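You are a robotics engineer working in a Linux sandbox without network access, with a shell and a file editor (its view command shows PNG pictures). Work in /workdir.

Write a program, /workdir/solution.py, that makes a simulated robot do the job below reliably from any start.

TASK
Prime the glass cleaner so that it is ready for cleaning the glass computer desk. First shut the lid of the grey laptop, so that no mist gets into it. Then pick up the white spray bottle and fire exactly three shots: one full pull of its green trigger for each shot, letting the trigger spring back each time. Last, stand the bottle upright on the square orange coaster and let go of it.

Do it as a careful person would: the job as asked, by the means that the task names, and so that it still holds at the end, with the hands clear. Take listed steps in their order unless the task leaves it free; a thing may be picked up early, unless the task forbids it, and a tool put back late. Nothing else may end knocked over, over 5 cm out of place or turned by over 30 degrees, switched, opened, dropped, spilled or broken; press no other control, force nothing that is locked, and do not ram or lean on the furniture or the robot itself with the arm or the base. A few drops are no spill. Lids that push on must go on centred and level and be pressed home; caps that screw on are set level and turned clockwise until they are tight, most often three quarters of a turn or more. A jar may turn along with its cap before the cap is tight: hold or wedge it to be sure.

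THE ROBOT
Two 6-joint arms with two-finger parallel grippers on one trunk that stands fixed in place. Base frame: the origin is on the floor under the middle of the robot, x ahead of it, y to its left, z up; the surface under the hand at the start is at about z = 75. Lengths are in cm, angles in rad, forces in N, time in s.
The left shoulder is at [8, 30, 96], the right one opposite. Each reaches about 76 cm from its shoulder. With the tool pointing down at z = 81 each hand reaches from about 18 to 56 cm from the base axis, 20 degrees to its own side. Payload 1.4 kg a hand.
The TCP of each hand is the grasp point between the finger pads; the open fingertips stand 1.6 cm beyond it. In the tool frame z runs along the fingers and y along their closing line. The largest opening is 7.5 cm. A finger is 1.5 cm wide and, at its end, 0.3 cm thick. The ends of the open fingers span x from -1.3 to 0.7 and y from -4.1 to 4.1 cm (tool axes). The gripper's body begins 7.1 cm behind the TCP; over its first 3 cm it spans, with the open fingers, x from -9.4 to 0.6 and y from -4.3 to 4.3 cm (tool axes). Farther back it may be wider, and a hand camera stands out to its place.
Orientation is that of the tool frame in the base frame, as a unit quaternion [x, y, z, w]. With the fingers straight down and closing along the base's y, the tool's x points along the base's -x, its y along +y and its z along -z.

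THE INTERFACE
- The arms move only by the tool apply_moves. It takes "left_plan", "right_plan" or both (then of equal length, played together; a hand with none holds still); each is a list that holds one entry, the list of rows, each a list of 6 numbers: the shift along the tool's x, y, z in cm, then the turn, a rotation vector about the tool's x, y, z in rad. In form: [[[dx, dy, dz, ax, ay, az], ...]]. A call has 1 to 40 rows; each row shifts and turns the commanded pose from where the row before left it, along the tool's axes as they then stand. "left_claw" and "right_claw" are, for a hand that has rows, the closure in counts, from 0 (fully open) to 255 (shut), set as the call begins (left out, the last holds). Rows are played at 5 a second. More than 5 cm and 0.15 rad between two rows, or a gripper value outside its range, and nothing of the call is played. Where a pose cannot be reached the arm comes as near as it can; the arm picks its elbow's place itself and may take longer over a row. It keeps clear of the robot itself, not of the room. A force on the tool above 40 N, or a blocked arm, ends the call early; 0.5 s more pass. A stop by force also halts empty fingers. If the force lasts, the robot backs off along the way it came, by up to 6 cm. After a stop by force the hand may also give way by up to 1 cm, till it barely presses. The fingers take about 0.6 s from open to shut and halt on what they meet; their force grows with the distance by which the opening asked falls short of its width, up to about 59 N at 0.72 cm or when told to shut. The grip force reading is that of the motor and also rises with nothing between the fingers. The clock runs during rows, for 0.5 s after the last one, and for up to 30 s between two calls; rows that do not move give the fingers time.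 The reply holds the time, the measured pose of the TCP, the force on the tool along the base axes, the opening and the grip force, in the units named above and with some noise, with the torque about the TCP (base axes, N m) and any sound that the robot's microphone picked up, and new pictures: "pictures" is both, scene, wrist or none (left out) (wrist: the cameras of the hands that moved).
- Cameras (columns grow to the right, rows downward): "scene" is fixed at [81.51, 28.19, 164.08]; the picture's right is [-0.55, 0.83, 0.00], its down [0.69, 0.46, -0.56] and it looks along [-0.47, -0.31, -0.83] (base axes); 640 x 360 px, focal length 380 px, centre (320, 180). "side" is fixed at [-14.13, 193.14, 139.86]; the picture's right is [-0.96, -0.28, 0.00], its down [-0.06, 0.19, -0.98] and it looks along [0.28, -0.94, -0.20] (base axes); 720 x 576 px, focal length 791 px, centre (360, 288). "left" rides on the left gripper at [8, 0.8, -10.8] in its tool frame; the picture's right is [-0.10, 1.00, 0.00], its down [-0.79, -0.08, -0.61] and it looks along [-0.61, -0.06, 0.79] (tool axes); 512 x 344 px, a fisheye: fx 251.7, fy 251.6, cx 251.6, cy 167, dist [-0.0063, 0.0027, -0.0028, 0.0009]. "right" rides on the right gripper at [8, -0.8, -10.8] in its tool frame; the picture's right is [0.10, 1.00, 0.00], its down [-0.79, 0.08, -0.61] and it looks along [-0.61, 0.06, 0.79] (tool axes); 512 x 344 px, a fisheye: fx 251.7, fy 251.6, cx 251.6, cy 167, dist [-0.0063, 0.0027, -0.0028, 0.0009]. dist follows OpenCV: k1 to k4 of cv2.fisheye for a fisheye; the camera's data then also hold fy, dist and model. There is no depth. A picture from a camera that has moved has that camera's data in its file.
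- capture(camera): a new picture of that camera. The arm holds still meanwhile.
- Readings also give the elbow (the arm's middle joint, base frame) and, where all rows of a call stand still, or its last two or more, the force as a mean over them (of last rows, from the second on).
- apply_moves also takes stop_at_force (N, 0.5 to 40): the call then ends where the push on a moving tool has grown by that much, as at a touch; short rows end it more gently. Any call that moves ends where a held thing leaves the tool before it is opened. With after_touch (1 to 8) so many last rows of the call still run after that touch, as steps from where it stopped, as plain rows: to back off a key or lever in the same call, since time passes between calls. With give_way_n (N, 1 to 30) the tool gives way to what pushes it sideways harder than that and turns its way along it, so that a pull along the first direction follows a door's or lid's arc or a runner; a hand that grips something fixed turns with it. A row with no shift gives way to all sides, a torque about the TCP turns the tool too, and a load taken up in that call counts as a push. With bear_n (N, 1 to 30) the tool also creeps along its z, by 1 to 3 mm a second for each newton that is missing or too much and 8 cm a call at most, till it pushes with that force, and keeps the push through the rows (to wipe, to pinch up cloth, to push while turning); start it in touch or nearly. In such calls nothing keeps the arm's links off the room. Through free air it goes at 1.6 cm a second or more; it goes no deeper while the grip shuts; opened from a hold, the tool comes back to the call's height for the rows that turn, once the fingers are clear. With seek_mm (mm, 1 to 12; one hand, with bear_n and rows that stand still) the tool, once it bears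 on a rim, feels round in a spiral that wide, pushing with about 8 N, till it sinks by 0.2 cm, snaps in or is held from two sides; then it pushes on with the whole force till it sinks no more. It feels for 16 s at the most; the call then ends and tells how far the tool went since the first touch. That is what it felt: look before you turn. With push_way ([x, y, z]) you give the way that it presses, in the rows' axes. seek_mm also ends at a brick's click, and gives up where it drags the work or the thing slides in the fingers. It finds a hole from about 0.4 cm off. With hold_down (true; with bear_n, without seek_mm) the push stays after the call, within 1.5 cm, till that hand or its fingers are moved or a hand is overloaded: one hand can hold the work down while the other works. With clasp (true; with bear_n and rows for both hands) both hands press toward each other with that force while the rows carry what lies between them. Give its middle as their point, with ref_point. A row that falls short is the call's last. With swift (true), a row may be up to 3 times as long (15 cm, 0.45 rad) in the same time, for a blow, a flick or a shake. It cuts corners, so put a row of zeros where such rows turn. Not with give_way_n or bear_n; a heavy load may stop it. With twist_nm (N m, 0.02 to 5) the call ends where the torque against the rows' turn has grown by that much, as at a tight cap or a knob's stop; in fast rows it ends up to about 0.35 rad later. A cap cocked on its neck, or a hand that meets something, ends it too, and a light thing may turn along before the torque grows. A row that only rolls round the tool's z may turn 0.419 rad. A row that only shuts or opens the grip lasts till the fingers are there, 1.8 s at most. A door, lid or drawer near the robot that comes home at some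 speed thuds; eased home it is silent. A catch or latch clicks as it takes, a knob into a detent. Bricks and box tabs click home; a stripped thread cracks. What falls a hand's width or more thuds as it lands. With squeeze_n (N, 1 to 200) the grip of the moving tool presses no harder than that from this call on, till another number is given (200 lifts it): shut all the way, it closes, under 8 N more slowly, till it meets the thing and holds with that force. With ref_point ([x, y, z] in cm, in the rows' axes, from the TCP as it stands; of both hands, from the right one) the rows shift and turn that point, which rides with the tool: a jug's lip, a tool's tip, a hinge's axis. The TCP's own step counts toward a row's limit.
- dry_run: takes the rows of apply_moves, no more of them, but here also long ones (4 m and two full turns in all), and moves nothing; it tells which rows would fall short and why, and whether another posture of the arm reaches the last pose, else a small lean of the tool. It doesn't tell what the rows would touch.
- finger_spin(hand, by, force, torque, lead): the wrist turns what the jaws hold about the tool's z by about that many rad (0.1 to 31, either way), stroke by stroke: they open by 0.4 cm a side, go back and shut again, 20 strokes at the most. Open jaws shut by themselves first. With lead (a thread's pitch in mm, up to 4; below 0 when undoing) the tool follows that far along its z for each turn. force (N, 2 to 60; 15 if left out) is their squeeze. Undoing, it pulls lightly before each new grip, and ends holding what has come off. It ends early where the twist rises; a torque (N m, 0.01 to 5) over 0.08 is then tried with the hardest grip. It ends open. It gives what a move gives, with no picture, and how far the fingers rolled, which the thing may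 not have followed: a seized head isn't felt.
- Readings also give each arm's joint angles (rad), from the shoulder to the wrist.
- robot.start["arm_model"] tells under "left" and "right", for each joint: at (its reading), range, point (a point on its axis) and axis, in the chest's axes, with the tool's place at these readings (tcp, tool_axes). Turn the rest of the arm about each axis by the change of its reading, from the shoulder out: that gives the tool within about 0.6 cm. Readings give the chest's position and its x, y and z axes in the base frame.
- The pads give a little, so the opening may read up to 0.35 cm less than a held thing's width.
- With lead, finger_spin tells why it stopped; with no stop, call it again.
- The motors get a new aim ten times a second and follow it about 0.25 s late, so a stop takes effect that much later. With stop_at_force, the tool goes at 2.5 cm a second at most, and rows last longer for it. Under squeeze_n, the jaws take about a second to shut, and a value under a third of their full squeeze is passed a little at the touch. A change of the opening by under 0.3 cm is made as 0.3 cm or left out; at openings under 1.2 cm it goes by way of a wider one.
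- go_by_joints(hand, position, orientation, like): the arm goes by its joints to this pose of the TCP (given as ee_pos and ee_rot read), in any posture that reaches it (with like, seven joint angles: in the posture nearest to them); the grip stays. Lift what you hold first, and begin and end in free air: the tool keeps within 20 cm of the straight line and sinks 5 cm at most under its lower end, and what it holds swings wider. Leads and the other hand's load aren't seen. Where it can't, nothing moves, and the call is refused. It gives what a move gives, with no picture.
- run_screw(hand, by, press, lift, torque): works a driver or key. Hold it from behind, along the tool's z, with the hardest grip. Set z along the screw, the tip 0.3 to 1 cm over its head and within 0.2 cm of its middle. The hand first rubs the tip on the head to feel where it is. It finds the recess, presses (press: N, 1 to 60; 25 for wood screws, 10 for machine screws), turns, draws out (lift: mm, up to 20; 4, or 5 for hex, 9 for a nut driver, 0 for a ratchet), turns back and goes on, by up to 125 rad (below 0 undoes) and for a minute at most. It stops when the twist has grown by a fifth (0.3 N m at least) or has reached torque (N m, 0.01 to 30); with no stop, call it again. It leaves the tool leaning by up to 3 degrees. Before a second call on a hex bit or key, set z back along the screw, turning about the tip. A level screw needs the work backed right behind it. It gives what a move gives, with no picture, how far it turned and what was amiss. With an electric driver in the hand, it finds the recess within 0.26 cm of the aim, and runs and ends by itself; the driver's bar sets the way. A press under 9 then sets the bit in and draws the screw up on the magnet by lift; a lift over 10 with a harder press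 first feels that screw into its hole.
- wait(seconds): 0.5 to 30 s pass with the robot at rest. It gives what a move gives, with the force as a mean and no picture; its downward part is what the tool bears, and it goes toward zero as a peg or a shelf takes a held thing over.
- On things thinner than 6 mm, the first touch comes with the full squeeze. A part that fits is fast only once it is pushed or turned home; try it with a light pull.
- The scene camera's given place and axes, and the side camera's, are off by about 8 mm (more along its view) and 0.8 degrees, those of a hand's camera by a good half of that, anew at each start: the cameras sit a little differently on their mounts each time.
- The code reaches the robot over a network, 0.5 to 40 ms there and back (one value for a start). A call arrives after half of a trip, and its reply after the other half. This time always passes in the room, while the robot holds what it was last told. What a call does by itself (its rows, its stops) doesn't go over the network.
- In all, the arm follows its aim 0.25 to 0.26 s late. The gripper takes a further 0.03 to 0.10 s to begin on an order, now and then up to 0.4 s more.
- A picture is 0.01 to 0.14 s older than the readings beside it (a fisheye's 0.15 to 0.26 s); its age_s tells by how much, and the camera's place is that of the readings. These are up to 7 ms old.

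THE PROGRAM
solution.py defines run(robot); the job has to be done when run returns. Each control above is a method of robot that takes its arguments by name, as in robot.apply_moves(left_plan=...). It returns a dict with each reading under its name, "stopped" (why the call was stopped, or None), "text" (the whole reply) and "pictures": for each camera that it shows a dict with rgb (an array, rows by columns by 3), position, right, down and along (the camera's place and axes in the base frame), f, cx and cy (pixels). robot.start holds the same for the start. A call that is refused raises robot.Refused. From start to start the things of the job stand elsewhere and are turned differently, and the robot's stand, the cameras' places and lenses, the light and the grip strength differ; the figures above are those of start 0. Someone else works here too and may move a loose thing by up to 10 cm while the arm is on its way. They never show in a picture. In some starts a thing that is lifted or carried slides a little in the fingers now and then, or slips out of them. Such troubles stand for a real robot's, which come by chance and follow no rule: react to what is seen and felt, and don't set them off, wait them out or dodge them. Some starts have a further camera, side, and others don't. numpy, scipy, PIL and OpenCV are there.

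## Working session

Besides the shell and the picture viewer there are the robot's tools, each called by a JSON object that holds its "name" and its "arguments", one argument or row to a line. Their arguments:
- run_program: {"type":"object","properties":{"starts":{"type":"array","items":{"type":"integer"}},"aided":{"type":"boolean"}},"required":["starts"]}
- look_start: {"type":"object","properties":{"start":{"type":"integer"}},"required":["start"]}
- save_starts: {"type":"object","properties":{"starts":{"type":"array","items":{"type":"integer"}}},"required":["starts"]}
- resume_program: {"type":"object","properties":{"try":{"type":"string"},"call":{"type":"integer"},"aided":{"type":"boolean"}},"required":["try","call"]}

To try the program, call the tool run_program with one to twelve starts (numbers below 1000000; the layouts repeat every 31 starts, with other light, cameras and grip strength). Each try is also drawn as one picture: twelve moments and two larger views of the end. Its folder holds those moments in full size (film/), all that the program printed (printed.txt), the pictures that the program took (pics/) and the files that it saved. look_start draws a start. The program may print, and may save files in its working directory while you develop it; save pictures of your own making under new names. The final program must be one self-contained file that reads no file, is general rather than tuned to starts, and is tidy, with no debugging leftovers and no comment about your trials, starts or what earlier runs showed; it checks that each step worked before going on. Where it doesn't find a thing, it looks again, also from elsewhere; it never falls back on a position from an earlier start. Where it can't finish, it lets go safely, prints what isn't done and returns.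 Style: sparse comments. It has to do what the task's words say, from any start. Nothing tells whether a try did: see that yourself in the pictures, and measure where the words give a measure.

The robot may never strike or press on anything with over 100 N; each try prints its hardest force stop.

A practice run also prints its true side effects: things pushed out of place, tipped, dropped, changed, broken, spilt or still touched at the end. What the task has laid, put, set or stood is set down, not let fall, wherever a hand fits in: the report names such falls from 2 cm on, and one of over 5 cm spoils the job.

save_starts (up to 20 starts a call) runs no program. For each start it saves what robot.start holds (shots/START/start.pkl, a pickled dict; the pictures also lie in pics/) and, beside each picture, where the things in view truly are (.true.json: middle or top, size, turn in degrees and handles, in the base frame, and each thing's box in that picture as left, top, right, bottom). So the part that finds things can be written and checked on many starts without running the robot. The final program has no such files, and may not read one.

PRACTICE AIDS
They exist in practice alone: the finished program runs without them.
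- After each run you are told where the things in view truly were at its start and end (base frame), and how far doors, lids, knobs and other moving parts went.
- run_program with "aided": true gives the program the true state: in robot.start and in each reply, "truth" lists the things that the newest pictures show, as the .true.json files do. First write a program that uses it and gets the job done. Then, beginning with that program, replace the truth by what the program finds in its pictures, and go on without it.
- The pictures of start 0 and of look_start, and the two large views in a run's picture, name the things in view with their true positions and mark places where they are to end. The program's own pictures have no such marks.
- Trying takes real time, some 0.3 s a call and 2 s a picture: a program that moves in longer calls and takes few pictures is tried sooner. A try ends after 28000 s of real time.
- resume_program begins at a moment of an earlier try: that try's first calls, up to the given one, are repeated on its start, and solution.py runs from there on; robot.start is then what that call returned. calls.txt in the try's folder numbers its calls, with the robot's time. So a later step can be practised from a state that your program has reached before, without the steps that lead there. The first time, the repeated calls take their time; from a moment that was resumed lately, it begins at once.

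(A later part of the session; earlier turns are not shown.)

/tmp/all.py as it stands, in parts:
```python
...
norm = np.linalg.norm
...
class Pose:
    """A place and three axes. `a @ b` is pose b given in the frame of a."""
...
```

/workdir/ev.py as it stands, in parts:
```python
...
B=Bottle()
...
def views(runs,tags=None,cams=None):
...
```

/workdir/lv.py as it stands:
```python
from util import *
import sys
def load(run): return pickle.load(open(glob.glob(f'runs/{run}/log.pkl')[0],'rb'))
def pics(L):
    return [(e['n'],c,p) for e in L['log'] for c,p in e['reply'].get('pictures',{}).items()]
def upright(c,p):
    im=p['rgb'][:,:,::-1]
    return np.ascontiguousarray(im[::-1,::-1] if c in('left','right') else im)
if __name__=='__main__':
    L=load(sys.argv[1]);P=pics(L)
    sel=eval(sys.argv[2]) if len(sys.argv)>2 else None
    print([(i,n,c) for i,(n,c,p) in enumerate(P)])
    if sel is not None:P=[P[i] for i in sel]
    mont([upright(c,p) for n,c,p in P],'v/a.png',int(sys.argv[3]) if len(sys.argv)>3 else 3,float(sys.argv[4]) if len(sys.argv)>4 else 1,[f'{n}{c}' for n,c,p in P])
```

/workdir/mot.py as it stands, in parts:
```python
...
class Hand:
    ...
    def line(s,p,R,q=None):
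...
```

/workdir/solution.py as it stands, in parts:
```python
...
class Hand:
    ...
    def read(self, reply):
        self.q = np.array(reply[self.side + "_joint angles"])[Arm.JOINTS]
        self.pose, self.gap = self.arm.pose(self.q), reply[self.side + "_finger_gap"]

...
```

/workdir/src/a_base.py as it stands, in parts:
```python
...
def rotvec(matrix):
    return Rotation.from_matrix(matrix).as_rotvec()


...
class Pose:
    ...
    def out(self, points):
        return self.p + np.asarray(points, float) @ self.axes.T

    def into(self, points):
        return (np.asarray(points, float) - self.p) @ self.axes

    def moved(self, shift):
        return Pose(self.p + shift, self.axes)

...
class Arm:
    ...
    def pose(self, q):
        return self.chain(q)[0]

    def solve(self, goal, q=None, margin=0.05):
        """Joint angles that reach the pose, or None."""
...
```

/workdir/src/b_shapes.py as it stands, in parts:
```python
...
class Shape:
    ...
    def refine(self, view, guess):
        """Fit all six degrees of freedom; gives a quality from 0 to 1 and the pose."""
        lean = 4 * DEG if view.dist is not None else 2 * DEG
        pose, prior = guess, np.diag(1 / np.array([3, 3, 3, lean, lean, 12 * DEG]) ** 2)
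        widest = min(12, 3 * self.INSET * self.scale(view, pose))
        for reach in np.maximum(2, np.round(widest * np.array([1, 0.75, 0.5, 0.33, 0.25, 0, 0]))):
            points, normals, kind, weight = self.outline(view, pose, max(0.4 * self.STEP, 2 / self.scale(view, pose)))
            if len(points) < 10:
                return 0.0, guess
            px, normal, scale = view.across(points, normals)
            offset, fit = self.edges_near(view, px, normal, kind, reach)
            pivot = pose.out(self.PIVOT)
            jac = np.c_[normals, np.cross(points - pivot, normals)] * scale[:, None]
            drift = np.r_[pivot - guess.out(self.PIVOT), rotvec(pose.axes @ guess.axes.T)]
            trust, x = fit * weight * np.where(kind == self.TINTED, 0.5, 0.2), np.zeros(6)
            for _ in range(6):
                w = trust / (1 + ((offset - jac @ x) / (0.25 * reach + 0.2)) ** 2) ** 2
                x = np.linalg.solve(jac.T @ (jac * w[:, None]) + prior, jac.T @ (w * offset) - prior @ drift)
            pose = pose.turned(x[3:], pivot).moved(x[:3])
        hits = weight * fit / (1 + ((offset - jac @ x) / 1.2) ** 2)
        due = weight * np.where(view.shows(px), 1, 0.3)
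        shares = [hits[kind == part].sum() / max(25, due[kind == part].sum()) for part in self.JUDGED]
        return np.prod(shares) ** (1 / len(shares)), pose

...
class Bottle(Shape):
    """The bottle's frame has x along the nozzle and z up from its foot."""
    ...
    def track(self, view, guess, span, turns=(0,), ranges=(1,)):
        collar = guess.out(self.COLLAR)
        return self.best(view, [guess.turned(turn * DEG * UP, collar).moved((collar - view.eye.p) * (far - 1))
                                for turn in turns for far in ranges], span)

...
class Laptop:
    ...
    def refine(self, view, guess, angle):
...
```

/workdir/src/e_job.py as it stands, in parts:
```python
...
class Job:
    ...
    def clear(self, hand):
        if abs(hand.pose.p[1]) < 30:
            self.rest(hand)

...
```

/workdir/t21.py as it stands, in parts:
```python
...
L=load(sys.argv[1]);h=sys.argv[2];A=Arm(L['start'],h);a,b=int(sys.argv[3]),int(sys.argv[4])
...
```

```bash
cd /workdir && cat src/e_job.py
```

```text
# ---------------------------------------------------------------- the job

def head_grasp(pitch, heading):
    """The tool's pose on the bottle's head, in the bottle's frame: heading 0 is from behind."""
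    return aimed([-0.3 * np.cos(heading), 0, 25.0], heading, pitch)


def trigger_pinch(hand):
    """The pose of the tool that spans trigger and neck, in the bottle's frame."""
    return aimed([1.7, 0.5 * hand.sign, 19.4], -hand.sign * np.pi / 2, 0)


def stand_off(tool, distance):
    return tool.moved(distance * (0.35 * UP - unit(tool.axes[:, 2] * [1, 1, 0])))


def orbit(hand, tool):
    """The way to a grasp: from above on the arm's own side, round the bottle, to just before the head."""
    off = wrap(bearing(tool.axes[:, 2]) - bearing(tool.p - hand.arm.points[0]))
    detour = np.clip(off, -35 * DEG, 35 * DEG) - off
    return [stand_off(tool, 6.5 + 3.5 * f).turned(detour * f * UP, tool.p).moved(4.5 * f * UP) for f in (1, 2 / 3, 1 / 3, 0)]


def ways_from_head(hand, tool):
    low = orbit(hand, tool)[::-1]
    return [[tool.moved(5 * UP), low[-1]], low]


def upright(bottle, z=None):
    """The same bottle without its lean, the collar staying in place."""
    foot = bottle.out(Bottle.COLLAR) - Bottle.COLLAR
    return standing(foot[0], foot[1], bottle.yaw, foot[2] if z is None else z)


def apart(a, b):
    return norm((a.p - b.p)[:2])


class Job:
    SHOTS = 3
    HOVER, CARRY, SPRAY = 2.5, 3.5, 4.0

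    def __init__(self, robot):
        self.robot = robot
        self.hands = left, right = Hand(robot, "left"), Hand(robot, "right")
        left.other, right.other = right, left
        self.bottle_shape, self.laptop_shape = Bottle(), Laptop()
        self.laptop = self.lid_angle = self.bottle = self.coaster = None
        self.holder = self.grasp = self.floor = None
        self.awake = self.lid_shut = self.placed = False

    @property
    def shots(self):
        """The trigger clicks once at the end of each full pull."""
        return sum(hand.clicks for hand in self.hands) if self.lid_shut else 0

    @property
    def lane(self):
        """The x of the free strip of desk in front of the laptop."""
        return self.laptop.p[0] - 24

    # ---- looking

    def rest(self, hand):
        hand.swing(aimed([30, 40 * hand.sign, 109], 5 * DEG * hand.sign, 50 * DEG))

    def clear(self, hand):
        if abs(hand.pose.p[1]) < 30:
            self.rest(hand)

    def wake(self):
        for hand in self.hands:
            hand.move(hand.pose.moved([0, 7 * hand.sign, 0]), speed=10)
            self.rest(hand)
            hand.look(calibrate=True)
        self.awake = True

    def fixed_views(self, camera):
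        if camera in self.robot.start["pictures"]:
            yield View(self.robot.capture(camera=camera)["pictures"][camera])

    def hand_views(self, hands, stations):
        for (y, heading, pitch), hand in itertools.product(stations, hands):
            self.clear(hand.other)
            hand.swing(aimed([31, y * hand.sign, 109], -heading * DEG * hand.sign, pitch * DEG))
            yield hand.look(calibrate=True)

    def desk_views(self):
        yield from self.fixed_views("scene")
        yield from self.hand_views(self.hands, [(22, 30, 57)])
        yield from self.fixed_views("side")
        yield from self.hand_views(self.hands, [(32, 25, 52), (12, 50, 60), (24, 0, 60)])
        for hand in self.hands:
            self.rest(hand)
        yield from self.fixed_views("scene")

    def find(self, what, finder, views, sure, likely):
        """Look from one place after another till a fit is sure; else take the best if it is likely."""
        best = (0.0,)
        for view in views:
            best = max(best, finder(view), key=lambda hit: hit[0])
            note("find", what, best[0])
            if best[0] >= sure:
                break
        if best[0] < likely:
            raise Trouble(f"I cannot find the {what}")
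        return best[1:]

    def find_bottle(self):
        bottle, = self.find("bottle standing on the desk", self.bottle_shape.find, self.desk_views(), 0.52, 0.42)
        self.bottle = upright(bottle, DESK)

    def find_coaster(self):
        shape = Coaster(self.bottle_shape, self.bottle)
        self.coaster, = self.find("coaster", shape.find, self.desk_views(), 0.7, 0.45)

    def sight(self, hand, expected, span, turns=(0,), calibrate=False):
        """The bottle as this hand's camera sees it. The farther from the expected place, the better the fit must be."""
        for ranges in ((1,), (0.85, 1, 1.18)):
            quality, bottle = self.bottle_shape.track(hand.look(calibrate), expected, span, turns, ranges)
            note("sight", hand.side, quality, bottle.p, bottle.axes, expected.p, expected.axes)
            if quality > min(0.34, 0.18 + 0.04 * norm(bottle.out(Bottle.COLLAR) - expected.out(Bottle.COLLAR))):
                return bottle
        raise Lost

    # ---- the lid

    def shut_lid(self):
        stations = [(22, 25, 50), (16, 5, 42), (30, 20, 42)]
        if self.laptop is None:
            views = itertools.chain(*(self.hand_views([hand], stations) for hand in self.hands))
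            self.laptop, self.lid_angle = self.find("open laptop", self.laptop_shape.find, views, 0.5, 0.35)
        hand = self.hands[int(self.laptop.p[1] < 0)]
        self.clear(hand.other)
        for radius in (18, 16, 14):
            felt_shut = self.push_lid(hand, radius)
            quality, *still_open = self.laptop_shape.find(next(self.hand_views([hand], stations)))
            note("shut", quality)
            if quality > 0.4:
                self.laptop, self.lid_angle = still_open
            elif felt_shut:
                self.lid_shut = True
                hand.clicks = hand.other.clicks = 0
                return self.rest(hand)
        raise Trouble("the lid did not shut")

    def push_lid(self, hand, radius):
        """Hook the shut fingers over the lid and ease it down; tells whether they came to rest at a shut lid's height."""
        hinge, angle = self.laptop @ Pose(Laptop.HINGE + [0, 9 * hand.sign, 0], np.eye(3)), self.lid_angle
        edge = rot([0, angle, 0]) @ [-23, 0, 0]
        before = hinge @ aimed(edge + [-14, 0, 9], 0, 30 * DEG)
        for depth, pitch in zip(np.linspace(7.5, 3.5, 9), np.linspace(32, 12, 9) * DEG):
            over = hinge @ aimed(edge + [depth, 0, 3.5], 0, pitch)
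            if hand.arm.slack(over) > 0.4:
                break

        def on_lid(a):
            return hinge @ aimed(rot([0, a, 0]) @ [-radius, 0, 2], 0, np.interp(a, [0, angle], [58 * DEG, pitch]))

        hand.fingers(255, 0.4, squeeze_n=20)
        hand.swing(before)
        hand.ways_out = [[before]]
        hand.move(over)
        hand.move(*map(on_lid, np.linspace(angle - 15 * DEG, 14 * DEG, 4)), speed=6, free=False)
        hand.move(*map(on_lid, np.array([5, -3, -10]) * DEG), speed=0.5, free=False)
        height = hinge.into(hand.pose.p)[2]
        note("lid", hinge.into(hand.pose.p), depth)
        hand.move(on_lid(14 * DEG), speed=4, free=False)
        hand.withdraw()
        hand.fingers(0, 0.6)
        return 0.2 < height < 4.2

    # ---- holding the bottle

    def room(self, hand, bottle, grasp):
        tool = bottle @ grasp
        way = orbit(hand, tool)
        return hand.arm.slack(way[0], way[-1], tool, tool.moved(self.CARRY * UP))

    def best_grasp(self, bottle, heading=0.0, skews=(0, -18, 18, -30, 30)):
        """(worth, hand, grasp). A skewed grasp is a last resort: the closing jaws turn the bottle into line."""
        options = []
        for hand, pitch, skew in itertools.product(self.hands[::-1], (40, 30, 22), skews):
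            grasp = head_grasp(pitch * DEG, heading + skew * DEG)
            options.append((min(0.4, self.room(hand, bottle, grasp)) - abs(skew) / 100, hand, grasp))
        return max(options, key=lambda option: option[0])

    def plan_turn(self):
        """A place where the holder can leave the bottle so that it can be taken from behind."""
        def worth(place):
            room = min(self.room(self.holder, place, self.grasp), self.best_grasp(place, skews=(0,))[0])
            return room - (apart(place, self.coaster) < 13) - 0.002 * apart(place, self.bottle)

        return max((standing(self.lane, y, self.holder.sign * yaw * DEG)
                    for y in range(-16, 15, 6) for yaw in range(70, 115, 6)), key=worth)

    def take_bottle(self):
        """Pick the bottle up from behind its head, having turned it round first if it points at the robot."""
        for _ in range(3):
            self.find_bottle()
            self.find_coaster()
            behind, front = self.best_grasp(self.bottle), self.best_grasp(self.bottle, np.pi)
            note("grasp", behind[0], behind[1].side, front[0], front[1].side)
            if max(behind[0], front[0]) < -0.3:
                raise Trouble("neither hand can reach the bottle's head")
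            if behind[0] > min(0.15, front[0]):
                return self.pick_up(*behind[1:])
            self.pick_up(*front[1:])
            self.carry(self.plan_turn(), self.HOVER)
            self.set_down()
        raise Trouble("the bottle will not turn within reach")

    def first_sight(self, hand, tool):
        """Look from above and off the bottle's axis, where the head hides neither collar nor trigger."""
        headings = bearing(tool.p - hand.arm.points[0]) + np.arange(-36, 37, 18) * DEG
        for heading in sorted(headings, key=lambda h: abs(abs(wrap(h - bearing(tool.axes[:, 2]))) - 40 * DEG))[:3]:
            with contextlib.suppress(Lost):
                place = tool.p + rot(heading * UP) @ [-11, 0, 8]
                hand.swing(*(aimed(place, heading, pitch * DEG) for pitch in (48, 40, 32)))
                return self.sight(hand, self.bottle, 7, (0, -20, 20), calibrate=True)
        raise Lost

    def pick_up(self, hand, grasp):
        self.clear(hand.other)
        bottle = self.first_sight(hand, self.bottle @ grasp)
        hand.ways_out = [[hand.pose]]
        hand.move(*orbit(hand, bottle @ grasp), speed=10)
        for distance in (3, 0, 0, 0, None):
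            hand.ways_out = ways_from_head(hand, hand.pose)
            bottle, before = self.sight(hand, bottle, 4, (0, -12, 12)), bottle
            if distance is None or apart(upright(bottle), upright(before)) > 3:
                raise Trouble("the bottle was moved")
            goal = stand_off(bottle @ grasp, distance)
            if distance == 0 and hand.pose.span(goal, 5) < 0.55:
                break
            hand.move(goal, within=0.25, speed=8)
        hand.fingers(255, 1.4, squeeze_n=200)
        if not 1.7 < hand.gap < 3.0:
            raise Trouble("the fingers did not close on the bottle's head")
        self.bottle = upright(self.sight(hand, bottle, 2, (0, -24, 24)))
        self.holder, self.floor, self.grasp = hand, self.bottle.p[2], self.bottle.inverse() @ hand.pose
        hand.droop = np.zeros(6)
        hand.move(self.tool_at(self.bottle, self.CARRY), load=1.0, speed=6, within=0.5)
        self.check_hold()

    def tool_at(self, place, height):
        return standing(place.p[0], place.p[1], place.yaw, self.floor + height) @ self.grasp

    def check_hold(self):
        """Make sure that the bottle is still in the hand, and allow for how far it has slid."""
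        hand = self.holder
        if hand.gap < 1.5:
            raise Trouble("the bottle slipped out of the hand")
        seen = self.sight(hand, hand.pose @ self.grasp.inverse(), 3)
        collar = hand.pose.into(seen.out(Bottle.COLLAR))
        note("slid", self.grasp.out(collar) - Bottle.COLLAR)
        self.grasp = Pose(Bottle.COLLAR - self.grasp.axes @ collar, self.grasp.axes)
        self.bottle = upright(hand.pose @ self.grasp.inverse())

    def carry(self, place, height):
        route, here = [], self.bottle
        for f in (1 / 4, 1 / 2, 3 / 4) if apart(here, place) > 4 else ():
            x, y, _ = here.p + f * (place.p - here.p)
            route.append(self.tool_at(standing(min(x, self.lane + 1), y, here.yaw + f * wrap(place.yaw - here.yaw)), self.CARRY))
        self.holder.move(*route, self.tool_at(place, height), speed=8, within=0.35)
        self.check_hold()

    def set_down(self, height=0.0):
        """Lower the bottle till the hand stops sinking, hand its weight over, let go and leave."""
        hand = self.holder
        with contextlib.suppress(Stopped):
            hand.move(self.tool_at(self.bottle, height + 0.3), speed=2.5, free=False)
        for _ in range(4):
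            goal = self.tool_at(self.bottle, height - 0.2)
            with contextlib.suppress(Stopped):
                hand.move(goal, load=0.0, speed=2.5, free=False)
            short = hand.pose.p[2] - goal.p[2]
            note("down", short)
            if short > -0.4 and hand.load == 0:
                break
            height += short
        self.let_go(hand)

    def let_go(self, hand):
        hand.ways_out, self.holder = ways_from_head(hand, hand.pose), None
        hand.fingers(0)
        hand.withdraw()
        self.rest(hand)

    # ---- spraying

    def plan_spray(self):
        holder, helper = self.holder, self.holder.other

        def worth(place):
            pinch = place.moved(self.SPRAY * UP) @ trigger_pinch(helper)
            room = min(0.3, helper.arm.slack(pinch, pinch.back(13)), holder.arm.slack(self.tool_at(place, self.SPRAY)))
            return room - 0.04 * (apart(place, self.coaster) < 12) - 0.001 * apart(place, self.bottle)

        return max((standing(self.lane, y, -holder.sign * yaw * DEG)
                    for y in range(-20, 21, 4) for yaw in range(10, 61, 10)), key=worth)

    def spray(self):
        self.carry(self.plan_spray(), self.SPRAY)
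        hand = self.holder.other
        pinch, bottle = trigger_pinch(hand), self.bottle
        hand.swing(*((bottle @ pinch).back(distance).moved(UP) for distance in (13, 11, 9)))
        hand.ways_out = [[(bottle @ pinch).back(13)]]
        for distance in (8, 4, 4, 4, 4):
            bottle = self.sight(hand, bottle, 4, calibrate=distance > 4)
            goal = (bottle @ pinch).back(distance)
            if distance == 4 and hand.pose.span(goal, 6) < 0.3:
                break
            hand.move(goal, within=0.15, speed=7)
        hand.ways_out = [[(bottle @ pinch).back(13)]]
        hand.move(bottle @ pinch, within=0.3, speed=4)
        for _ in range(self.SHOTS + 4):
            if self.shots >= self.SHOTS:
                return hand.withdraw()
            bottle = self.sight(hand, bottle, 2)
            off = pinch.into(bottle.into(hand.pose.p))
            note("pinch", off)
            if (abs(off) > [0.65, 0.9, 0.7]).any():
                hand.move(bottle @ pinch, within=0.3, speed=3)
            else:
                self.fire(hand)
        raise Trouble("the fingers do not settle round the trigger")

    def fire(self, hand):
        before = self.shots
        hand.fingers(255, 1.6, squeeze_n=30)
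        note("gap", hand.gap)
        hand.fingers(0, 1.4)
        if self.shots == before:
            raise Trouble("the trigger did not click")
        if self.holder.gap < 1.5:
            raise Trouble("the bottle slipped out of the hand")

    # ---- placing

    def coaster_views(self, hand):
        yield from self.fixed_views("scene")
        for heading in np.array([55, 35, 70]) * -hand.sign * DEG:
            over = aimed([*self.coaster.p[:2], 104], heading, 52 * DEG)
            station = over.moved(-26 * rot(heading * UP)[:, 0])
            if hand.arm.slack(station) > 0.1:
                hand.swing(station)
                yield hand.look()
        self.rest(hand)
        yield from self.fixed_views("side")

    def miss(self, hand, height):
        """The bottle and the level way from its foot to the coaster's middle, both from one picture."""
        def measure(view):
            quality, bottle = self.bottle_shape.track(view, self.bottle, 5, (0, -12, 12))
            other, coaster = Coaster(self.bottle_shape, bottle).find(view)
            if coaster is None:
                return (0.0,)
            ray = unit(bottle.p - view.eye.p)
            foot = bottle.p + ray * (coaster.p[2] + height - bottle.p[2]) * ray[2] / (ray[2] ** 2 + 0.1)
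            note("miss", quality, other, (coaster.p - foot) * [1, 1, 0], bottle.tilt / DEG)
            return min(quality / 0.5, other / 0.6), bottle, (coaster.p - foot) * [1, 1, 0]

        return self.find("bottle and the coaster together", measure, self.coaster_views(hand), 1.0, 0.7)

    def place(self):
        holder, helper = self.holder, self.holder.other
        self.rest(helper)
        for attempt in range(6):
            _, way = self.miss(helper, self.bottle.p[2] - self.floor - Coaster.THICKNESS)
            if attempt > 0 and norm(way) < 0.5 + 0.15 * attempt:
                break
            self.coaster = place = self.bottle.moved(way)
            if norm(way) > 3:
                self.rest(helper)
                places = [standing(*place.p[:2], -holder.sign * yaw * DEG) for yaw in range(0, 91, 10)]
                place = max(places, key=lambda place: self.room(holder, place, self.grasp))
            self.carry(place, self.HOVER)
        self.set_down(Coaster.THICKNESS)
        self.bottle = upright(self.bottle, DESK + Coaster.THICKNESS)
        bottle, way = self.miss(helper, 0.0)
        self.rest(helper)
        if norm(way) > 2.0 or bottle.tilt > 8 * DEG:
            raise Trouble("the bottle does not stand in the middle of the coaster")
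        self.placed = True

    # ---- the whole

    def recover(self):
        """Get back to free hands, with the bottle standing."""
        for hand in self.hands:
            if hand is not self.holder and hand.ways_out:
                hand.fingers(0)
                hand.withdraw()
                self.rest(hand)
        if self.holder is not None:
            if self.holder.gap > 1.5:
                self.bottle = upright(self.holder.pose @ self.grasp.inverse())
                self.set_down()
            else:
                self.let_go(self.holder)

    def work(self):
        if not self.awake:
            self.wake()
        if not self.lid_shut:
            TAG[0] = "lid"
            self.shut_lid()
        TAG[0] = "take"
        self.take_bottle()
        if self.shots < self.SHOTS:
            TAG[0] = "spray"
            self.spray()
        TAG[0] = "place"
        self.place()

    def left_to_do(self):
        steps = {"the laptop's lid is not shut": self.lid_shut,
                 f"{self.shots} of {self.SHOTS} shots are fired": self.shots == self.SHOTS,
                 "the bottle is not on the coaster": self.placed}
        return [step for step, done in steps.items() if not done]


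def run(robot):
    job = Job(robot)

    def attempt(step):
        try:
            step()
        except (Trouble, robot.Refused) as trouble:
            print(f"Setback: {trouble}.")
            return False
        return True

    for _ in range(7):
        if attempt(job.work):
            break
        any(attempt(job.recover) for _ in range(3))
    undone = job.left_to_do()
    print(f"Not done: {'; '.join(undone)}." if undone else "Done.")
```

```bash
cd /workdir && ls runs | tail -25 && cat notes.py && cat t21.py && cat > stops.py <<'EOF'
import pickle, glob, sys, numpy as np
for pre in sys.argv[1:]:
    for d in sorted(glob.glob(f'runs/{pre}_*')):
        try: L = pickle.load(open(glob.glob(d+'/**/log.pkl', recursive=True)[0],'rb'))
        except Exception as e: print(d, 'no log'); continue
        log = L['log']
        for i,e in enumerate(log):
            r = e['reply']
            if r.get('stopped'):
                side = [k for k in ('left','right') if e['state'][k]['load']>0]
                s = side[0] if side else 'left'
                prev = [x for x in log[:i] if s+'_ee_pos' in x['reply']][-1]
                print(d[5:], e['n'], e['tag'], r['stopped'][:40], s, 'load %.2f->%.2f'%(prev['state'][s]['load'], e['state'][s]['load']), 'pos', np.round(prev['reply'][s+'_ee_pos'],1), '->', np.round(r[s+'_ee_pos'],1), 'dt %.1f'%(r['clock']-prev['reply']['clock']))
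EOF
python stops.py 011 012 013
```

```text
010_start23
010_start4
010_start5
010_start9
011_start1
012_start10
012_start11
012_start15
012_start18
012_start19
012_start20
012_start21
012_start22
012_start24
012_start25
012_start6
012_start7
013_start15
013_start18
013_start22
013_start24
013_start26
013_start28
013_start29
013_start30
import sys, glob, pickle, numpy as np
np.set_printoptions(precision=2, suppress=True, linewidth=200)
kinds = sys.argv[2].split(',') if len(sys.argv)>2 else None
for d in sorted(glob.glob('runs/'+sys.argv[1]+'*')):
    try: L = pickle.load(open(d+'/log.pkl','rb'))
    except Exception as e: print(d,e); continue
    print('==',d, len(L['log']), 'clock', [e['reply'].get('clock') for e in L['log'] if 'clock' in e['reply']][-1])
    out=[]
    for i,a in L['notes']:
        if kinds and a[0] not in kinds: continue
        if a[0]=='sight':
            out.append(f"{i}:s{a[1][0]}{a[2]:.2f}/{np.linalg.norm((a[3]+22*a[4][:,2])-(a[5]+22*a[6][:,2])):.1f}")
        else:
            out.append(f"{i}:"+a[0]+' '+' '.join(f'{x:.2f}' if isinstance(x,(float,np.floating)) else str(x)[:28] for x in a[1:]))
    print(' | '.join(out))
    print('clicks', [(e['n'], e['kw'].get('left_claw', e['kw'].get('right_claw'))) for e in L['log'] if 'click' in e['reply'].get('text','')])
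from ev import *
L=load(sys.argv[1]);h=sys.argv[2];A=Arm(L['start'],h);a,b=int(sys.argv[3]),int(sys.argv[4])
last=None
for e in L['log'][a:b]:
    r=e['reply']
    if 'clock' in r:
        s=e['state'][h];q=np.array(r[h+'_joint angles'])[Arm.JOINTS]
        if last is not None and np.abs(last-s['aim']).max()<1e-9 and h+'_claw' not in e['kw']: continue
        last=s['aim']
        print(e['n'],e['tag'],e['kw'].get(h+'_claw',''),'ld %.1f'%s['load'],'aim-q',(s['aim']-q)/DEG,'trim',s['trim']/DEG,'droop',s['droop']/DEG,'dp',A.pose(s['aim']).p-A.pose(q).p,'z %.1f'%A.pose(q).p[2],r[h+'_ft_force'][2],(r['stopped'] or '')[:30])
011_start1 64 spray stopped in row 1 (left hand): the force  right load 1.00->1.00 pos [ 37.7 -10.9 104. ] -> [ 37.  -12.  101.5] dt 1.0
011_start1 100 place stopped in row 6 (right hand): the arm w right load 1.00->1.00 pos [ 38.5  15.9 103.3] -> [ 38.5  16.1 101.9] dt 3.7
012_start18 89 place stopped in row 2 (right hand): the arm w right load 1.00->1.00 pos [ 40.8   9.5 103.6] -> [ 40.2   9.4 102.5] dt 1.4
012_start18 111 take stopped in row 9 (right hand): the arm w right load 0.00->1.00 pos [ 42.4   9.  102.6] -> [ 42.    8.6 102.6] dt 3.0
012_start18 114 take stopped in row 4 (right hand): the arm w right load 1.00->1.00 pos [ 42.1   8.6 102.9] -> [ 41.9   8.3 102.6] dt 1.8
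012_start18 144 place stopped in row 5 (right hand): the arm w right load 1.00->1.00 pos [ 40.8  10.5 104.5] -> [ 40.6  10.4 102.7] dt 3.4
012_start20 41 take stopped in row 6 (left hand): the held t left load 1.00->1.00 pos [ 35.7 -14.9 101.7] -> [ 36.1 -16.1 108.2] dt 2.0
013_start15 57 take stopped in row 8 (right hand): the held  right load 0.00->1.00 pos [ 52.4 -15.4  99.8] -> [ 52.8 -14.8 105.7] dt 2.8
013_start15 267 take stopped in row 8 (right hand): the held  right load 0.00->1.00 pos [ 43.7 -15.6  99.7] -> [ 44.9 -15.2 106.2] dt 2.5
013_start18 137 place stopped in row 2 (right hand): the arm w right load 1.00->1.00 pos [ 40.5  10.8 103.6] -> [ 38.7  11.  102.2] dt 2.9
013_start18 175 place stopped in row 1 (right hand): the arm w right load 1.00->1.00 pos [ 40.8  10.3 104.7] -> [ 40.4   9.8 102.8] dt 1.3
013_start18 178 place stopped in row 9 (right hand): the arm w right load 1.00->1.00 pos [ 40.4  10.  103.1] -> [ 40.5  10.2 102.5] dt 2.8
013_start18 214 place stopped in row 6 (right hand): the arm w right load 1.00->1.00 pos [ 41.   10.5 105. ] -> [ 40.8  10.4 102.7] dt 3.4
013_start28 88 take stopped in row 8 (right hand): the held  right load 0.00->1.00 pos [ 33.   -3.  101.2] -> [ 33.9  -2.1 107. ] dt 2.7
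013_start30 51 take stopped in row 9 (left hand): the arm wa left load 0.00->1.00 pos [ 50.4 -18.9 101.2] -> [ 49.9 -17.8 101.5] dt 3.5
013_start30 83 take stopped in row 1 (left hand): the arm wa left load 1.00->1.00 pos [ 49.3 -17.4 104.1] -> [ 48.6 -16.7 101.7] dt 1.2
013_start30 124 spray stopped in row 1 (left hand): the arm wa left load 1.00->1.00 pos [ 43.4  -4.  104.9] -> [ 42.1  -3.  101.7] dt 1.2
```

```bash
cd /workdir && sed -n 48,56p runs/013_start30/calls.txt | cut -c1-300; python t21.py 013_start30 left 46 56; python - <<'EOF'
import pickle
L=pickle.load(open('/workdir/runs/013_start30/log.pkl','rb'))
for n in (50,51,52,53):
    print(n, L['log'][n]['call'], L['log'][n]['reply'].get('clock'), L['log'][n]['reply'].get('stopped'))
print(L['log'][50]['reply']['text'][:1500])
EOF
```

```text
48 116.0 s capture
49 118.5 s apply_moves
50 118.6 s capture
51 122.0 s apply_moves
52 122.8 s go_by_joints
53 123.5 s go_by_joints
54 126.5 s apply_moves
55 127.5 s wait
56 130.2 s apply_moves
47 take  ld 0.0 aim-q [ 0.22  0.59 -0.07  0.01  0.41  0.53] trim [-0.1   0.3   0.32 -0.39 -0.05 -0.02] droop [0. 0. 0. 0. 0. 0.] dp [-0.08 -0.18 -0.63] z 101.2 -1.1 
49 take 255 ld 0.0 aim-q [ 0.11  0.59 -0.07  0.12  0.18  0.13] trim [ 0.07  0.19  0.35 -0.34  0.11  0.33] droop [0. 0. 0. 0. 0. 0.] dp [-0.03 -0.09 -0.66] z 101.2 2.6 
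51 take  ld 1.0 aim-q [  0.11  -4.19  -2.55 -11.8   -2.38   0.79] trim [ 0.07  0.19  0.35 -0.34  0.11  0.33] droop [0. 0. 0. 0. 0. 0.] dp [ 0.72 -1.77 10.8 ] z 101.5 -2.0 stopped in row 9 (left hand): 
52 take  ld 1.0 aim-q [ 0.07 -3.29 -2.1  -5.54 -0.86  0.24] trim [ 0.07  0.19  0.35 -0.34  0.11  0.33] droop [0. 0. 0. 0. 0. 0.] dp [ 0.5  -0.9   7.13] z 101.7 -9.2 
54 take  ld 1.0 aim-q [-0.03 -3.93 -0.7  -8.27 -1.58  0.41] trim [ 0.07  0.19  0.35 -0.34  0.11  0.33] droop [0. 0. 0. 0. 0. 0.] dp [ 0.35 -0.88  7.88] z 101.6 -5.4 
56 take  ld 0.0 aim-q [-0.03  0.12  0.73 -1.1  -0.38 -0.02] trim [ 0.07  0.19  0.35 -0.34  0.11  0.33] droop [0. 0. 0. 0. 0. 0.] dp [-0.02 -0.07 -0.31] z 101.2 2.2 
50 apply_moves 122.0 stopped in row 9 (left hand): the arm was blocked; the commanded pose is now the measured one
51 go_by_joints 122.8 None
52 go_by_joints 123.5 None
53 apply_moves 126.5 None
clock: 122.0
left_ee_pos: [49.93, -17.85, 101.53]
left_ee_rot: [0.52, 0.676, -0.288, 0.436]
left_ft_force: [-0.6, 0.8, -2.0]
left_moment: [-0.14, -0.13, 0.01]
left_finger_gap: 2.36
left_grip_force: 49.9
left_joint angles: [0.737, 0.855, 0.0, 0.822, 0.421, 1.126, -0.316]
left_elbow: [22.19, 15.3, 113.32]
right_ee_pos: [30.03, -39.98, 109.22]
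right_ee_rot: [0.037, 0.938, -0.017, 0.345]
right_ft_force: [-0.9, -0.1, -0.1]
right_moment: [-0.02, 0.04, 0.0]
right_finger_gap: 7.5
right_grip_force: 0.1
right_joint angles: [-0.51, -0.408, 0.0, 1.796, 1.094, 1.302, -0.337]
right_elbow: [-1.4, -25.88, 120.19]
left joints allow a turn about the tool's z of: [1.745, -2.269]
chest position: [-0.0, -0.0, 96.01]
chest axes: [[1.0, 0.0, 0.0], [0.0, 1.0, 0.0], [0.0, 0.0, 1.0]]
stops so far: 1
stopped in row 9 (left hand): the arm was blocked; the commanded pose is now the measured one
```

```bash
cd /workdir && cp solution.py solution_dev_keep.py && python - <<'EOF'
import pickle, numpy as np
L=pickle.load(open('/workdir/runs/013_start30/log.pkl','rb'))
a0=L['log'][49]['state']['left']['aim']; a1=L['log'][50]['state']['left']['aim']
st={k:L['start'][k] for k in ('arm_model','chest position','chest axes')}
src=open('src/a_base.py').read()+f'''
from numpy import array
ST={st!r}
A0={a0.tolist()!r}; A1={a1.tolist()!r}
def run(robot):
    arm=Arm(ST,'left'); a0,a1=np.array(A0),np.array(A1)
    def rows(qs,q0):
        t=arm.pose(q0); out=[]
        for q in qs:
            p=arm.pose(q); out.append([float(x) for x in (*t.into(p.p),*rotvec(t.axes.T@p.axes))]); t=p
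        return out
    def show(tag,r): print(tag,r['clock'],r['left_ee_pos'],r['stopped'])
    n=8
    r=robot.apply_moves(left_plan=[rows([a0+(a1-a0)*(i+1)/n for i in range(n)],a0)]); show('ramp',r)
    show('wait',robot.wait(seconds=0.5))
    if r['stopped']: return
    cur=a1
    def gb(d):
        nonlocal cur
        p=arm.pose(cur).moved(d); q=arm.solve(p,cur,0.005)
        r=robot.go_by_joints(hand='left',position=p.p.tolist(),orientation=Rotation.from_matrix(p.axes).as_quat().tolist(),like=np.insert(q,2,0).tolist()); cur=q; show('gb %s'%d,r)
    def rw(d,n):
        nonlocal cur
        p=arm.pose(cur).moved(d); q=arm.solve(p,cur,0.005)
        r=robot.apply_moves(left_plan=[rows([cur+(q-cur)*(i+1)/n for i in range(n)],cur)]); cur=q; show('rows %s %d'%(d,n),r)
        return r['stopped']
    gb([0,0,1.]); gb([0,0,1.]); gb([-3.,0,0]); gb([3.,0,0]); gb([0,5.,0]); gb([0,-5.,0])
    for d,n in (([-4.,0,0],2),([4.,0,0],2),([0,4.,0],3),([0,-4.,0],3),([0,0,1.],1),([0,0,-1.],1),([0,4.,0],8),([0,-4.,0],8),([0,.5,0],1)):
        if rw(d,n): return
'''
open('solution.py','w').write(src)
EOF
python -c "import solution"
```

```text
(no output)
```

{"name": "resume_program", "arguments": {
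  "try": "013_start30",
  "call": 50,
  "aided": true
}}

```text
start 30: the program ran to its end; ended at 129 s after 9 calls; force stops 0; side effects: glass spray is still touched; picture: runs/014_start30/film.png
truly, at the start (base frame, cm): laptop lid middle [74.7, 14.7, 90.0], turned to 60.0 degrees (shut 0.0, open 115.0); spray bottle middle [50.7, -18.6, 88.5], turned 110.0 degrees; spray bottle trigger middle [51.9, -22.1, 97.5], turned to -0.0 degrees (shut 0.0, open 20.0); band coaster middle [47.8, 19.2, 75.2], turned 89.0 degrees; keyboard middle [39.0, 24.5, 66.9], turned -89.0 degrees; keyboard tray middle [41.8, 18.0, 65.2], slid to 21.0 (shut 0.0, open 24.0); computer mouse middle [37.5, -5.5, 67.5], turned -70.0 degrees; desk sign middle [63.5, 51.0, 78.1], turned -94.0 degrees; laptop stand middle [68.0, 14.5, 76.5], turned -90.0 degrees; laptop middle [69.0, 14.7, 78.9], turned -90.0 degrees; monitor middle [68.0, -51.0, 96.2], turned -137.0 degrees; monitor power button middle [48.5, -66.8, 84.6], slid to -0.0 (shut 0.0, open 0.2); note block middle [71.0, -11.0, 77.0], turned -93.0 degrees; mobile phone middle [74.0, -13.0, 79.4], turned -75.0 degrees; computer disc tray middle [81.5, 37.5, 95.3], slid to 0.0 (shut 0.0, open 13.5); glasses case middle [5.0, -53.0, 76.9], turned -90.0 degrees
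truly, at the end (base frame, cm): laptop lid middle [69.0, 14.7, 80.3], turned to -0.0 degrees (shut 0.0, open 115.0); spray bottle middle [45.0, -16.1, 89.0], turned 109.0 degrees; spray bottle trigger middle [47.1, -20.7, 97.3], turned to -0.0 degrees (shut 0.0, open 20.0); band coaster middle [47.8, 19.2, 75.2], turned 89.0 degrees; note block middle [71.0, -11.0, 77.0], turned -93.0 degrees; mobile phone middle [74.0, -13.0, 79.4], turned -75.0 degrees; computer mouse middle [37.5, -5.5, 67.5], turned -70.0 degrees; monitor middle [68.0, -51.0, 96.2], turned -137.0 degrees; monitor power button middle [48.5, -66.8, 84.6], slid to -0.0 (shut 0.0, open 0.2); glasses case middle [5.0, -53.0, 76.9], turned -90.0 degrees; laptop middle [69.0, 14.7, 78.9], turned -90.0 degrees
truly, parts that move: laptop lid turns from 0 (shut) to 115 (open) degrees: 60 at the start, -0 to 60 on the way, -0 at the end; spray bottle trigger turns from 0 (shut) to 20 (open) degrees: -0 at the start, -0 to -0 on the way, -0 at the end; keyboard tray slides from 0 (shut) to 240 (open) mm: 210 at the start, 210 to 210 on the way, 210 at the end; monitor power button slides from 0 (shut) to 2 (open) mm: -0 at the start, -0 to -0 on the way, -0 at the end; computer disc tray slides from 0 (shut) to 135 (open) mm: 0 at the start, 0 to 0 on the way, 0 at the end; computer power button slides from 0 (shut) to 2 (open) mm: -0 at the start, -0 to -0 on the way, -0 at the end; computer eject button slides from 0 (shut) to 2 (open) mm: -0 at the start, -0 to -0 on the way, -0 at the end
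ramp 120.7 [50.33, -18.56, 103.64] None
wait 121.8 [50.33, -18.55, 103.68] None
gb [0, 0, 1.0] 122.5 [50.4, -18.62, 105.73] None
gb [0, 0, 1.0] 123.3 [50.55, -18.75, 106.36] None
gb [-3.0, 0, 0] 124.3 [47.42, -18.83, 104.13] None
gb [3.0, 0, 0] 125.2 [50.41, -18.92, 107.55] None
gb [0, 5.0, 0] 126.2 [50.69, -13.65, 104.27] None
gb [0, -5.0, 0] 127.2 [50.37, -18.9, 107.4] None
rows [-4.0, 0, 0] 2 128.6 [45.96, -17.96, 101.55] stopped in row 2 (left hand): the arm was blocked; the commanded pose is now the measured one
```

```bash
cd /workdir && cp solution_dev_keep.py solution.py && cat ev.py sv.py && ls -t t*.py | head -8 && for f in $(ls -t t*.py | head -3); do echo "## $f"; cat $f; done
```

```text
from lv import *
import time
exec(open('src/a_base.py').read());exec(open('src/b_shapes.py').read())
np.set_printoptions(suppress=True,linewidth=170,precision=2)
B=Bottle()
def tb(t): 
    return standing(*t['centre'][:2],(t['yaw']+180)*DEG,t['centre'][2]-13.5)@Pose([-.3,0,0],np.eye(3))
def views(runs,tags=None,cams=None):
    "yield run,n,tag,cam,View,truth dict"
    for f in sorted(sum([glob.glob(f'runs/{r}/log.pkl') for r in runs],[])):
        L=pickle.load(open(f,'rb'));run=f.split('/')[1];s=int(run.split('start')[1])
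        A={h:Arm(L['start'],h) for h in('left','right')};last=L['start'];T=things(s%31)
        for i,e in enumerate(L['log']):
            r=e['reply']
            if 'clock' in r:last=r
            T={**T,**{t['name']:t for t in r.get('truth',[])}}
            for c,p in r.get('pictures',{}).items():
                if (tags and e['tag'] not in tags) or (cams and c not in cams):continue
                V=View(p)
                if c in A:
                    P=A[c].pose(np.array(last[c+'_joint angles'])[Arm.JOINTS]);sh,tu=L['log'][-1]['state'][c]['mount'].reshape(2,3)@P.axes.T
                    V=V.seen_from(V.eye.turned(tu,V.eye.p).moved(sh));V.tool=P
                V.fresh={t['name'] for t in r.get('truth',[])}
                yield run,e['n'],e['tag'],c,V,T
def draw(V,S,pose,zoom=None,size=300):
    im=np.ascontiguousarray(V.colour[:,:,::-1].astype(np.uint8));k=1;off=np.zeros(2)
    if zoom and pose is not None:
        c=V.project(pose.out(S.PIVOT*0.7));k=size/2/(zoom*S.scale(V,pose));off=size/2-k*c
        im=cv2.warpAffine(im,np.array([[k,0,off[0]],[0,k,off[1]]]),(size,size),flags=cv2.INTER_CUBIC)
    if pose is not None:
        P,_,K,_=S.outline(V,pose,0.4)
        for x,i in zip(V.project(P)*k+off,K): cv2.circle(im,tuple(np.round(x).astype(int).tolist()),1,[(255,0,0),(0,0,255),(0,255,255)][i-1],-1)
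    return np.ascontiguousarray(im[::-1,::-1]) if V.dist is not None else im
def old_views():
    for s in(2,16,17,27):
        L=pickle.load(open(f'runs/006_start{s}/log.pkl','rb'))
        for h in('left','right'):
            yield f'006_start{s}',0,'survey',h,View([e for e in L['log'] if e['h']==h and e['pic'] is not None][1]['pic']),things(s)
def level(V,pose): return pose.turned(np.cross(pose.axes[:,2],UP),V.eye.p)
from ev import *
ims=[];lab=[]
for spec in sys.argv[1:-2]:
    run,ns=spec.split(':');ns=eval(ns+',')
    L=load(run);N={i:a for i,a in L['notes'] if a[0]=='sight'}
    for r,n,tag,c,V,T in views([run]):
        if n in ns:
            a=N.get(n);ims.append(draw(V,B,Pose(a[3],a[4]) if a else None));lab.append(f'{run[9:]} {n} {a[2] if a else 0:.2f}')
ims=[cv2.resize(i,(512,344)) for i in ims]
mont(ims,'v/a.png',int(sys.argv[-2]),float(sys.argv[-1]),lab)
t31.py
t30.py
t29.py
t28.py
t27.py
t26.py
t25.py
t24.py
## t31.py
from ev import *
ims=[]
for run,ns in (('013_start15',(101,301)),('010_start5',(111,)),('010_start4',(94,))):
    L=load(run);N={i:a for i,a in L['notes'] if a[0]=='sight'}
    for r,n,tag,c,V,T in views([run]):
        if n in ns:
            a=N[n];P=Pose(a[3],a[4]);cx,cy=V.project(P.out([1,0,22])).astype(int);w=50 if '013' in run else 90
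            crop=lambda im:cv2.resize(im[max(0,cy-w):cy+w,cx-w:cx+w][::-1,::-1],(300,300),interpolation=cv2.INTER_CUBIC)
            pts,nor,kind,wt=B.outline(V,P,0.25);px,nn,sc=V.across(pts,nor);off,fit=B.edges_near(V,px,nn,kind,2)
            print(run,n,[(k,round(float((wt*fit/(1+(off/1.2)**2))[kind==k].sum()/wt[kind==k].sum()),2)) for k in(1,2,3) if (kind==k).any()])
            ims+=[crop(V.colour[:,:,::-1].clip(0,255).astype(np.uint8)),crop(cv2.cvtColor((V.tints['green']*255).astype(np.uint8),cv2.COLOR_GRAY2BGR))]
mont(ims,'v/a.png',4,1.0)
## t30.py
from ev import *
rows=[]
for f in sorted(glob.glob('runs/01[23]*/log.pkl')):
    L=pickle.load(open(f,'rb'));A={h:Arm(L['start'],h) for h in('left','right')};prev={h:None for h in A}
    for e in L['log']:
        r=e['reply']
        if 'clock' not in r: continue
        for h in A:
            s=e['state'][h];q=np.array(r[h+'_joint angles'])[Arm.JOINTS]
            if prev[h] is not None and np.abs(prev[h][0]-s['aim']).max()>1e-9 and prev[h][3]>0.9 and e['call']=='apply_moves':
                a0,a,m=A[h].pose(prev[h][0]),A[h].pose(s['aim']),A[h].pose(prev[h][1])
                st=(r['stopped'] or '');st=st[8:16] if 'blocked' in st else ''
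                if norm(a.p-m.p)>7.6 and r['clock']-prev[h][2]<(1.45 if st else 1.15): rows.append((norm(a.p-m.p),f[5:8]+':'+f[14:-8],e['n'],h[0],(s['aim']-prev[h][1])/DEG,a.p-a0.p,prev[h][4],st))
            prev[h]=(s['aim'],q,r['clock'],s['load'],r[h+'_ft_force'])
rows.sort(key=lambda r:-r[0])
np.set_printoptions(precision=1)
for r in rows: print('%.1f'%r[0],*r[1:])
## t29.py
from ev import *
rows=[]
for f in sorted(glob.glob('runs/01[0123]*/log.pkl')):
    if '010_start1/' in f: continue
    L=pickle.load(open(f,'rb'));A={h:Arm(L['start'],h) for h in('left','right')};prev={h:None for h in A}
    for e in L['log']:
        r=e['reply']
        if 'clock' not in r: continue
        for h in A:
            s=e['state'][h];q=np.array(r[h+'_joint angles'])[Arm.JOINTS]
            if prev[h] is not None and np.abs(prev[h][0]-s['aim']).max()>1e-9 and prev[h][3]>0.9 and e['call']=='apply_moves':
                a0,a,m=A[h].pose(prev[h][0]),A[h].pose(s['aim']),A[h].pose(prev[h][1])
                st=(r['stopped'] or '');st=st[8:16] if 'blocked' in st else ''
                if norm(a0.p-m.p)>6.5 or st: rows.append((norm(a0.p-m.p),norm(rotvec(a0.axes.T@m.axes))/DEG,norm(a.p-m.p),norm(rotvec(a.axes.T@m.axes))/DEG,np.abs(s['aim']-prev[h][1]).max()/DEG,norm(a.p-a0.p),r['clock']-prev[h][2],f[5:8]+':'+f[14:-8],e['n'],st))
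            prev[h]=(s['aim'],q,r['clock'],s['load'])
rows.sort(reverse=True)
for r in rows: print('lag0 %.1f %.1f  lag1 %.1f %.1f j%.1f step %.1f dt %.1f'%r[:7],*r[7:])
```

```bash
cd /workdir && cat > t32.py <<'EOF'
from ev import *
import sys
src=open('src/b_shapes.py').read().replace("        return np.prod(shares) ** (1 / len(shares)), pose","        pose.shares = shares; ALL.append((shares,pose))\n        return np.prod(shares) ** (1 / len(shares)), pose")
ALL=[]
exec(src);B=Bottle()
rng=np.random.default_rng(0);out=[]
runs=[d.split('/')[1] for d in sorted(glob.glob('runs/01[023]_*'))][int(sys.argv[1])::2]
for run in runs:
    L=load(run);N={i:a for i,a in L['notes'] if a[0]=='sight'}
    for r,n,tag,c,V,T in views([run]):
        if n in N and c==N[n][1]:
            a=N[n];P=Pose(a[3],a[4]);q,p=B.refine(V,P)
            holder=L['log'][n-1]['state'][c]['load']>0.5
            rng_=norm(P.out(B.COLLAR)-V.eye.p)
            if hasattr(p,'shares'): out.append((run,n,tag,holder,rng_,'true',a[2],*p.shares))
            if rng.random()<0.4:
                t=rng.uniform(0,2*np.pi);d=V.eye.axes@[np.cos(t),np.sin(t),0]*rng.uniform(7,10)
                ALL.clear();B.track(V,P.moved(d),4,(0,),(0.85,1,1.18))
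                for s,pp in ALL:
                    e=norm(pp.out(B.COLLAR)-P.out(B.COLLAR))
                    if e>3: out.append((run,n,tag,holder,rng_,'false',e,*s))
pickle.dump(out,open(f'/tmp/shares{sys.argv[1]}.pkl','wb'))
EOF
(python t32.py 0 & python t32.py 1; wait) 2>&1 | tail -5
cat > t33.py <<'EOF'
import pickle,numpy as np,cv2
o=pickle.load(open('/tmp/shares0.pkl','rb'))+pickle.load(open('/tmp/shares1.pkl','rb'))
im=np.full((700,900,3),255,np.uint8)
for v in np.arange(0,1,0.1):
    cv2.line(im,(int(v*1000),0),(int(v*1000),700),(225,225,225));cv2.line(im,(0,700-int(v*1000)),(900,700-int(v*1000)),(225,225,225))
for r in o:
    col=(0,0,255) if r[5]=='false' else (0,160,0) if r[2]!='spray' or r[3] else (255,0,0)
    cv2.circle(im,(int(r[7]*1000),700-int(r[8]*1000)),2,col,-1)
cv2.imwrite('v/a.png',im);print(len(o))
EOF
python t33.py
```

```text
1225
```

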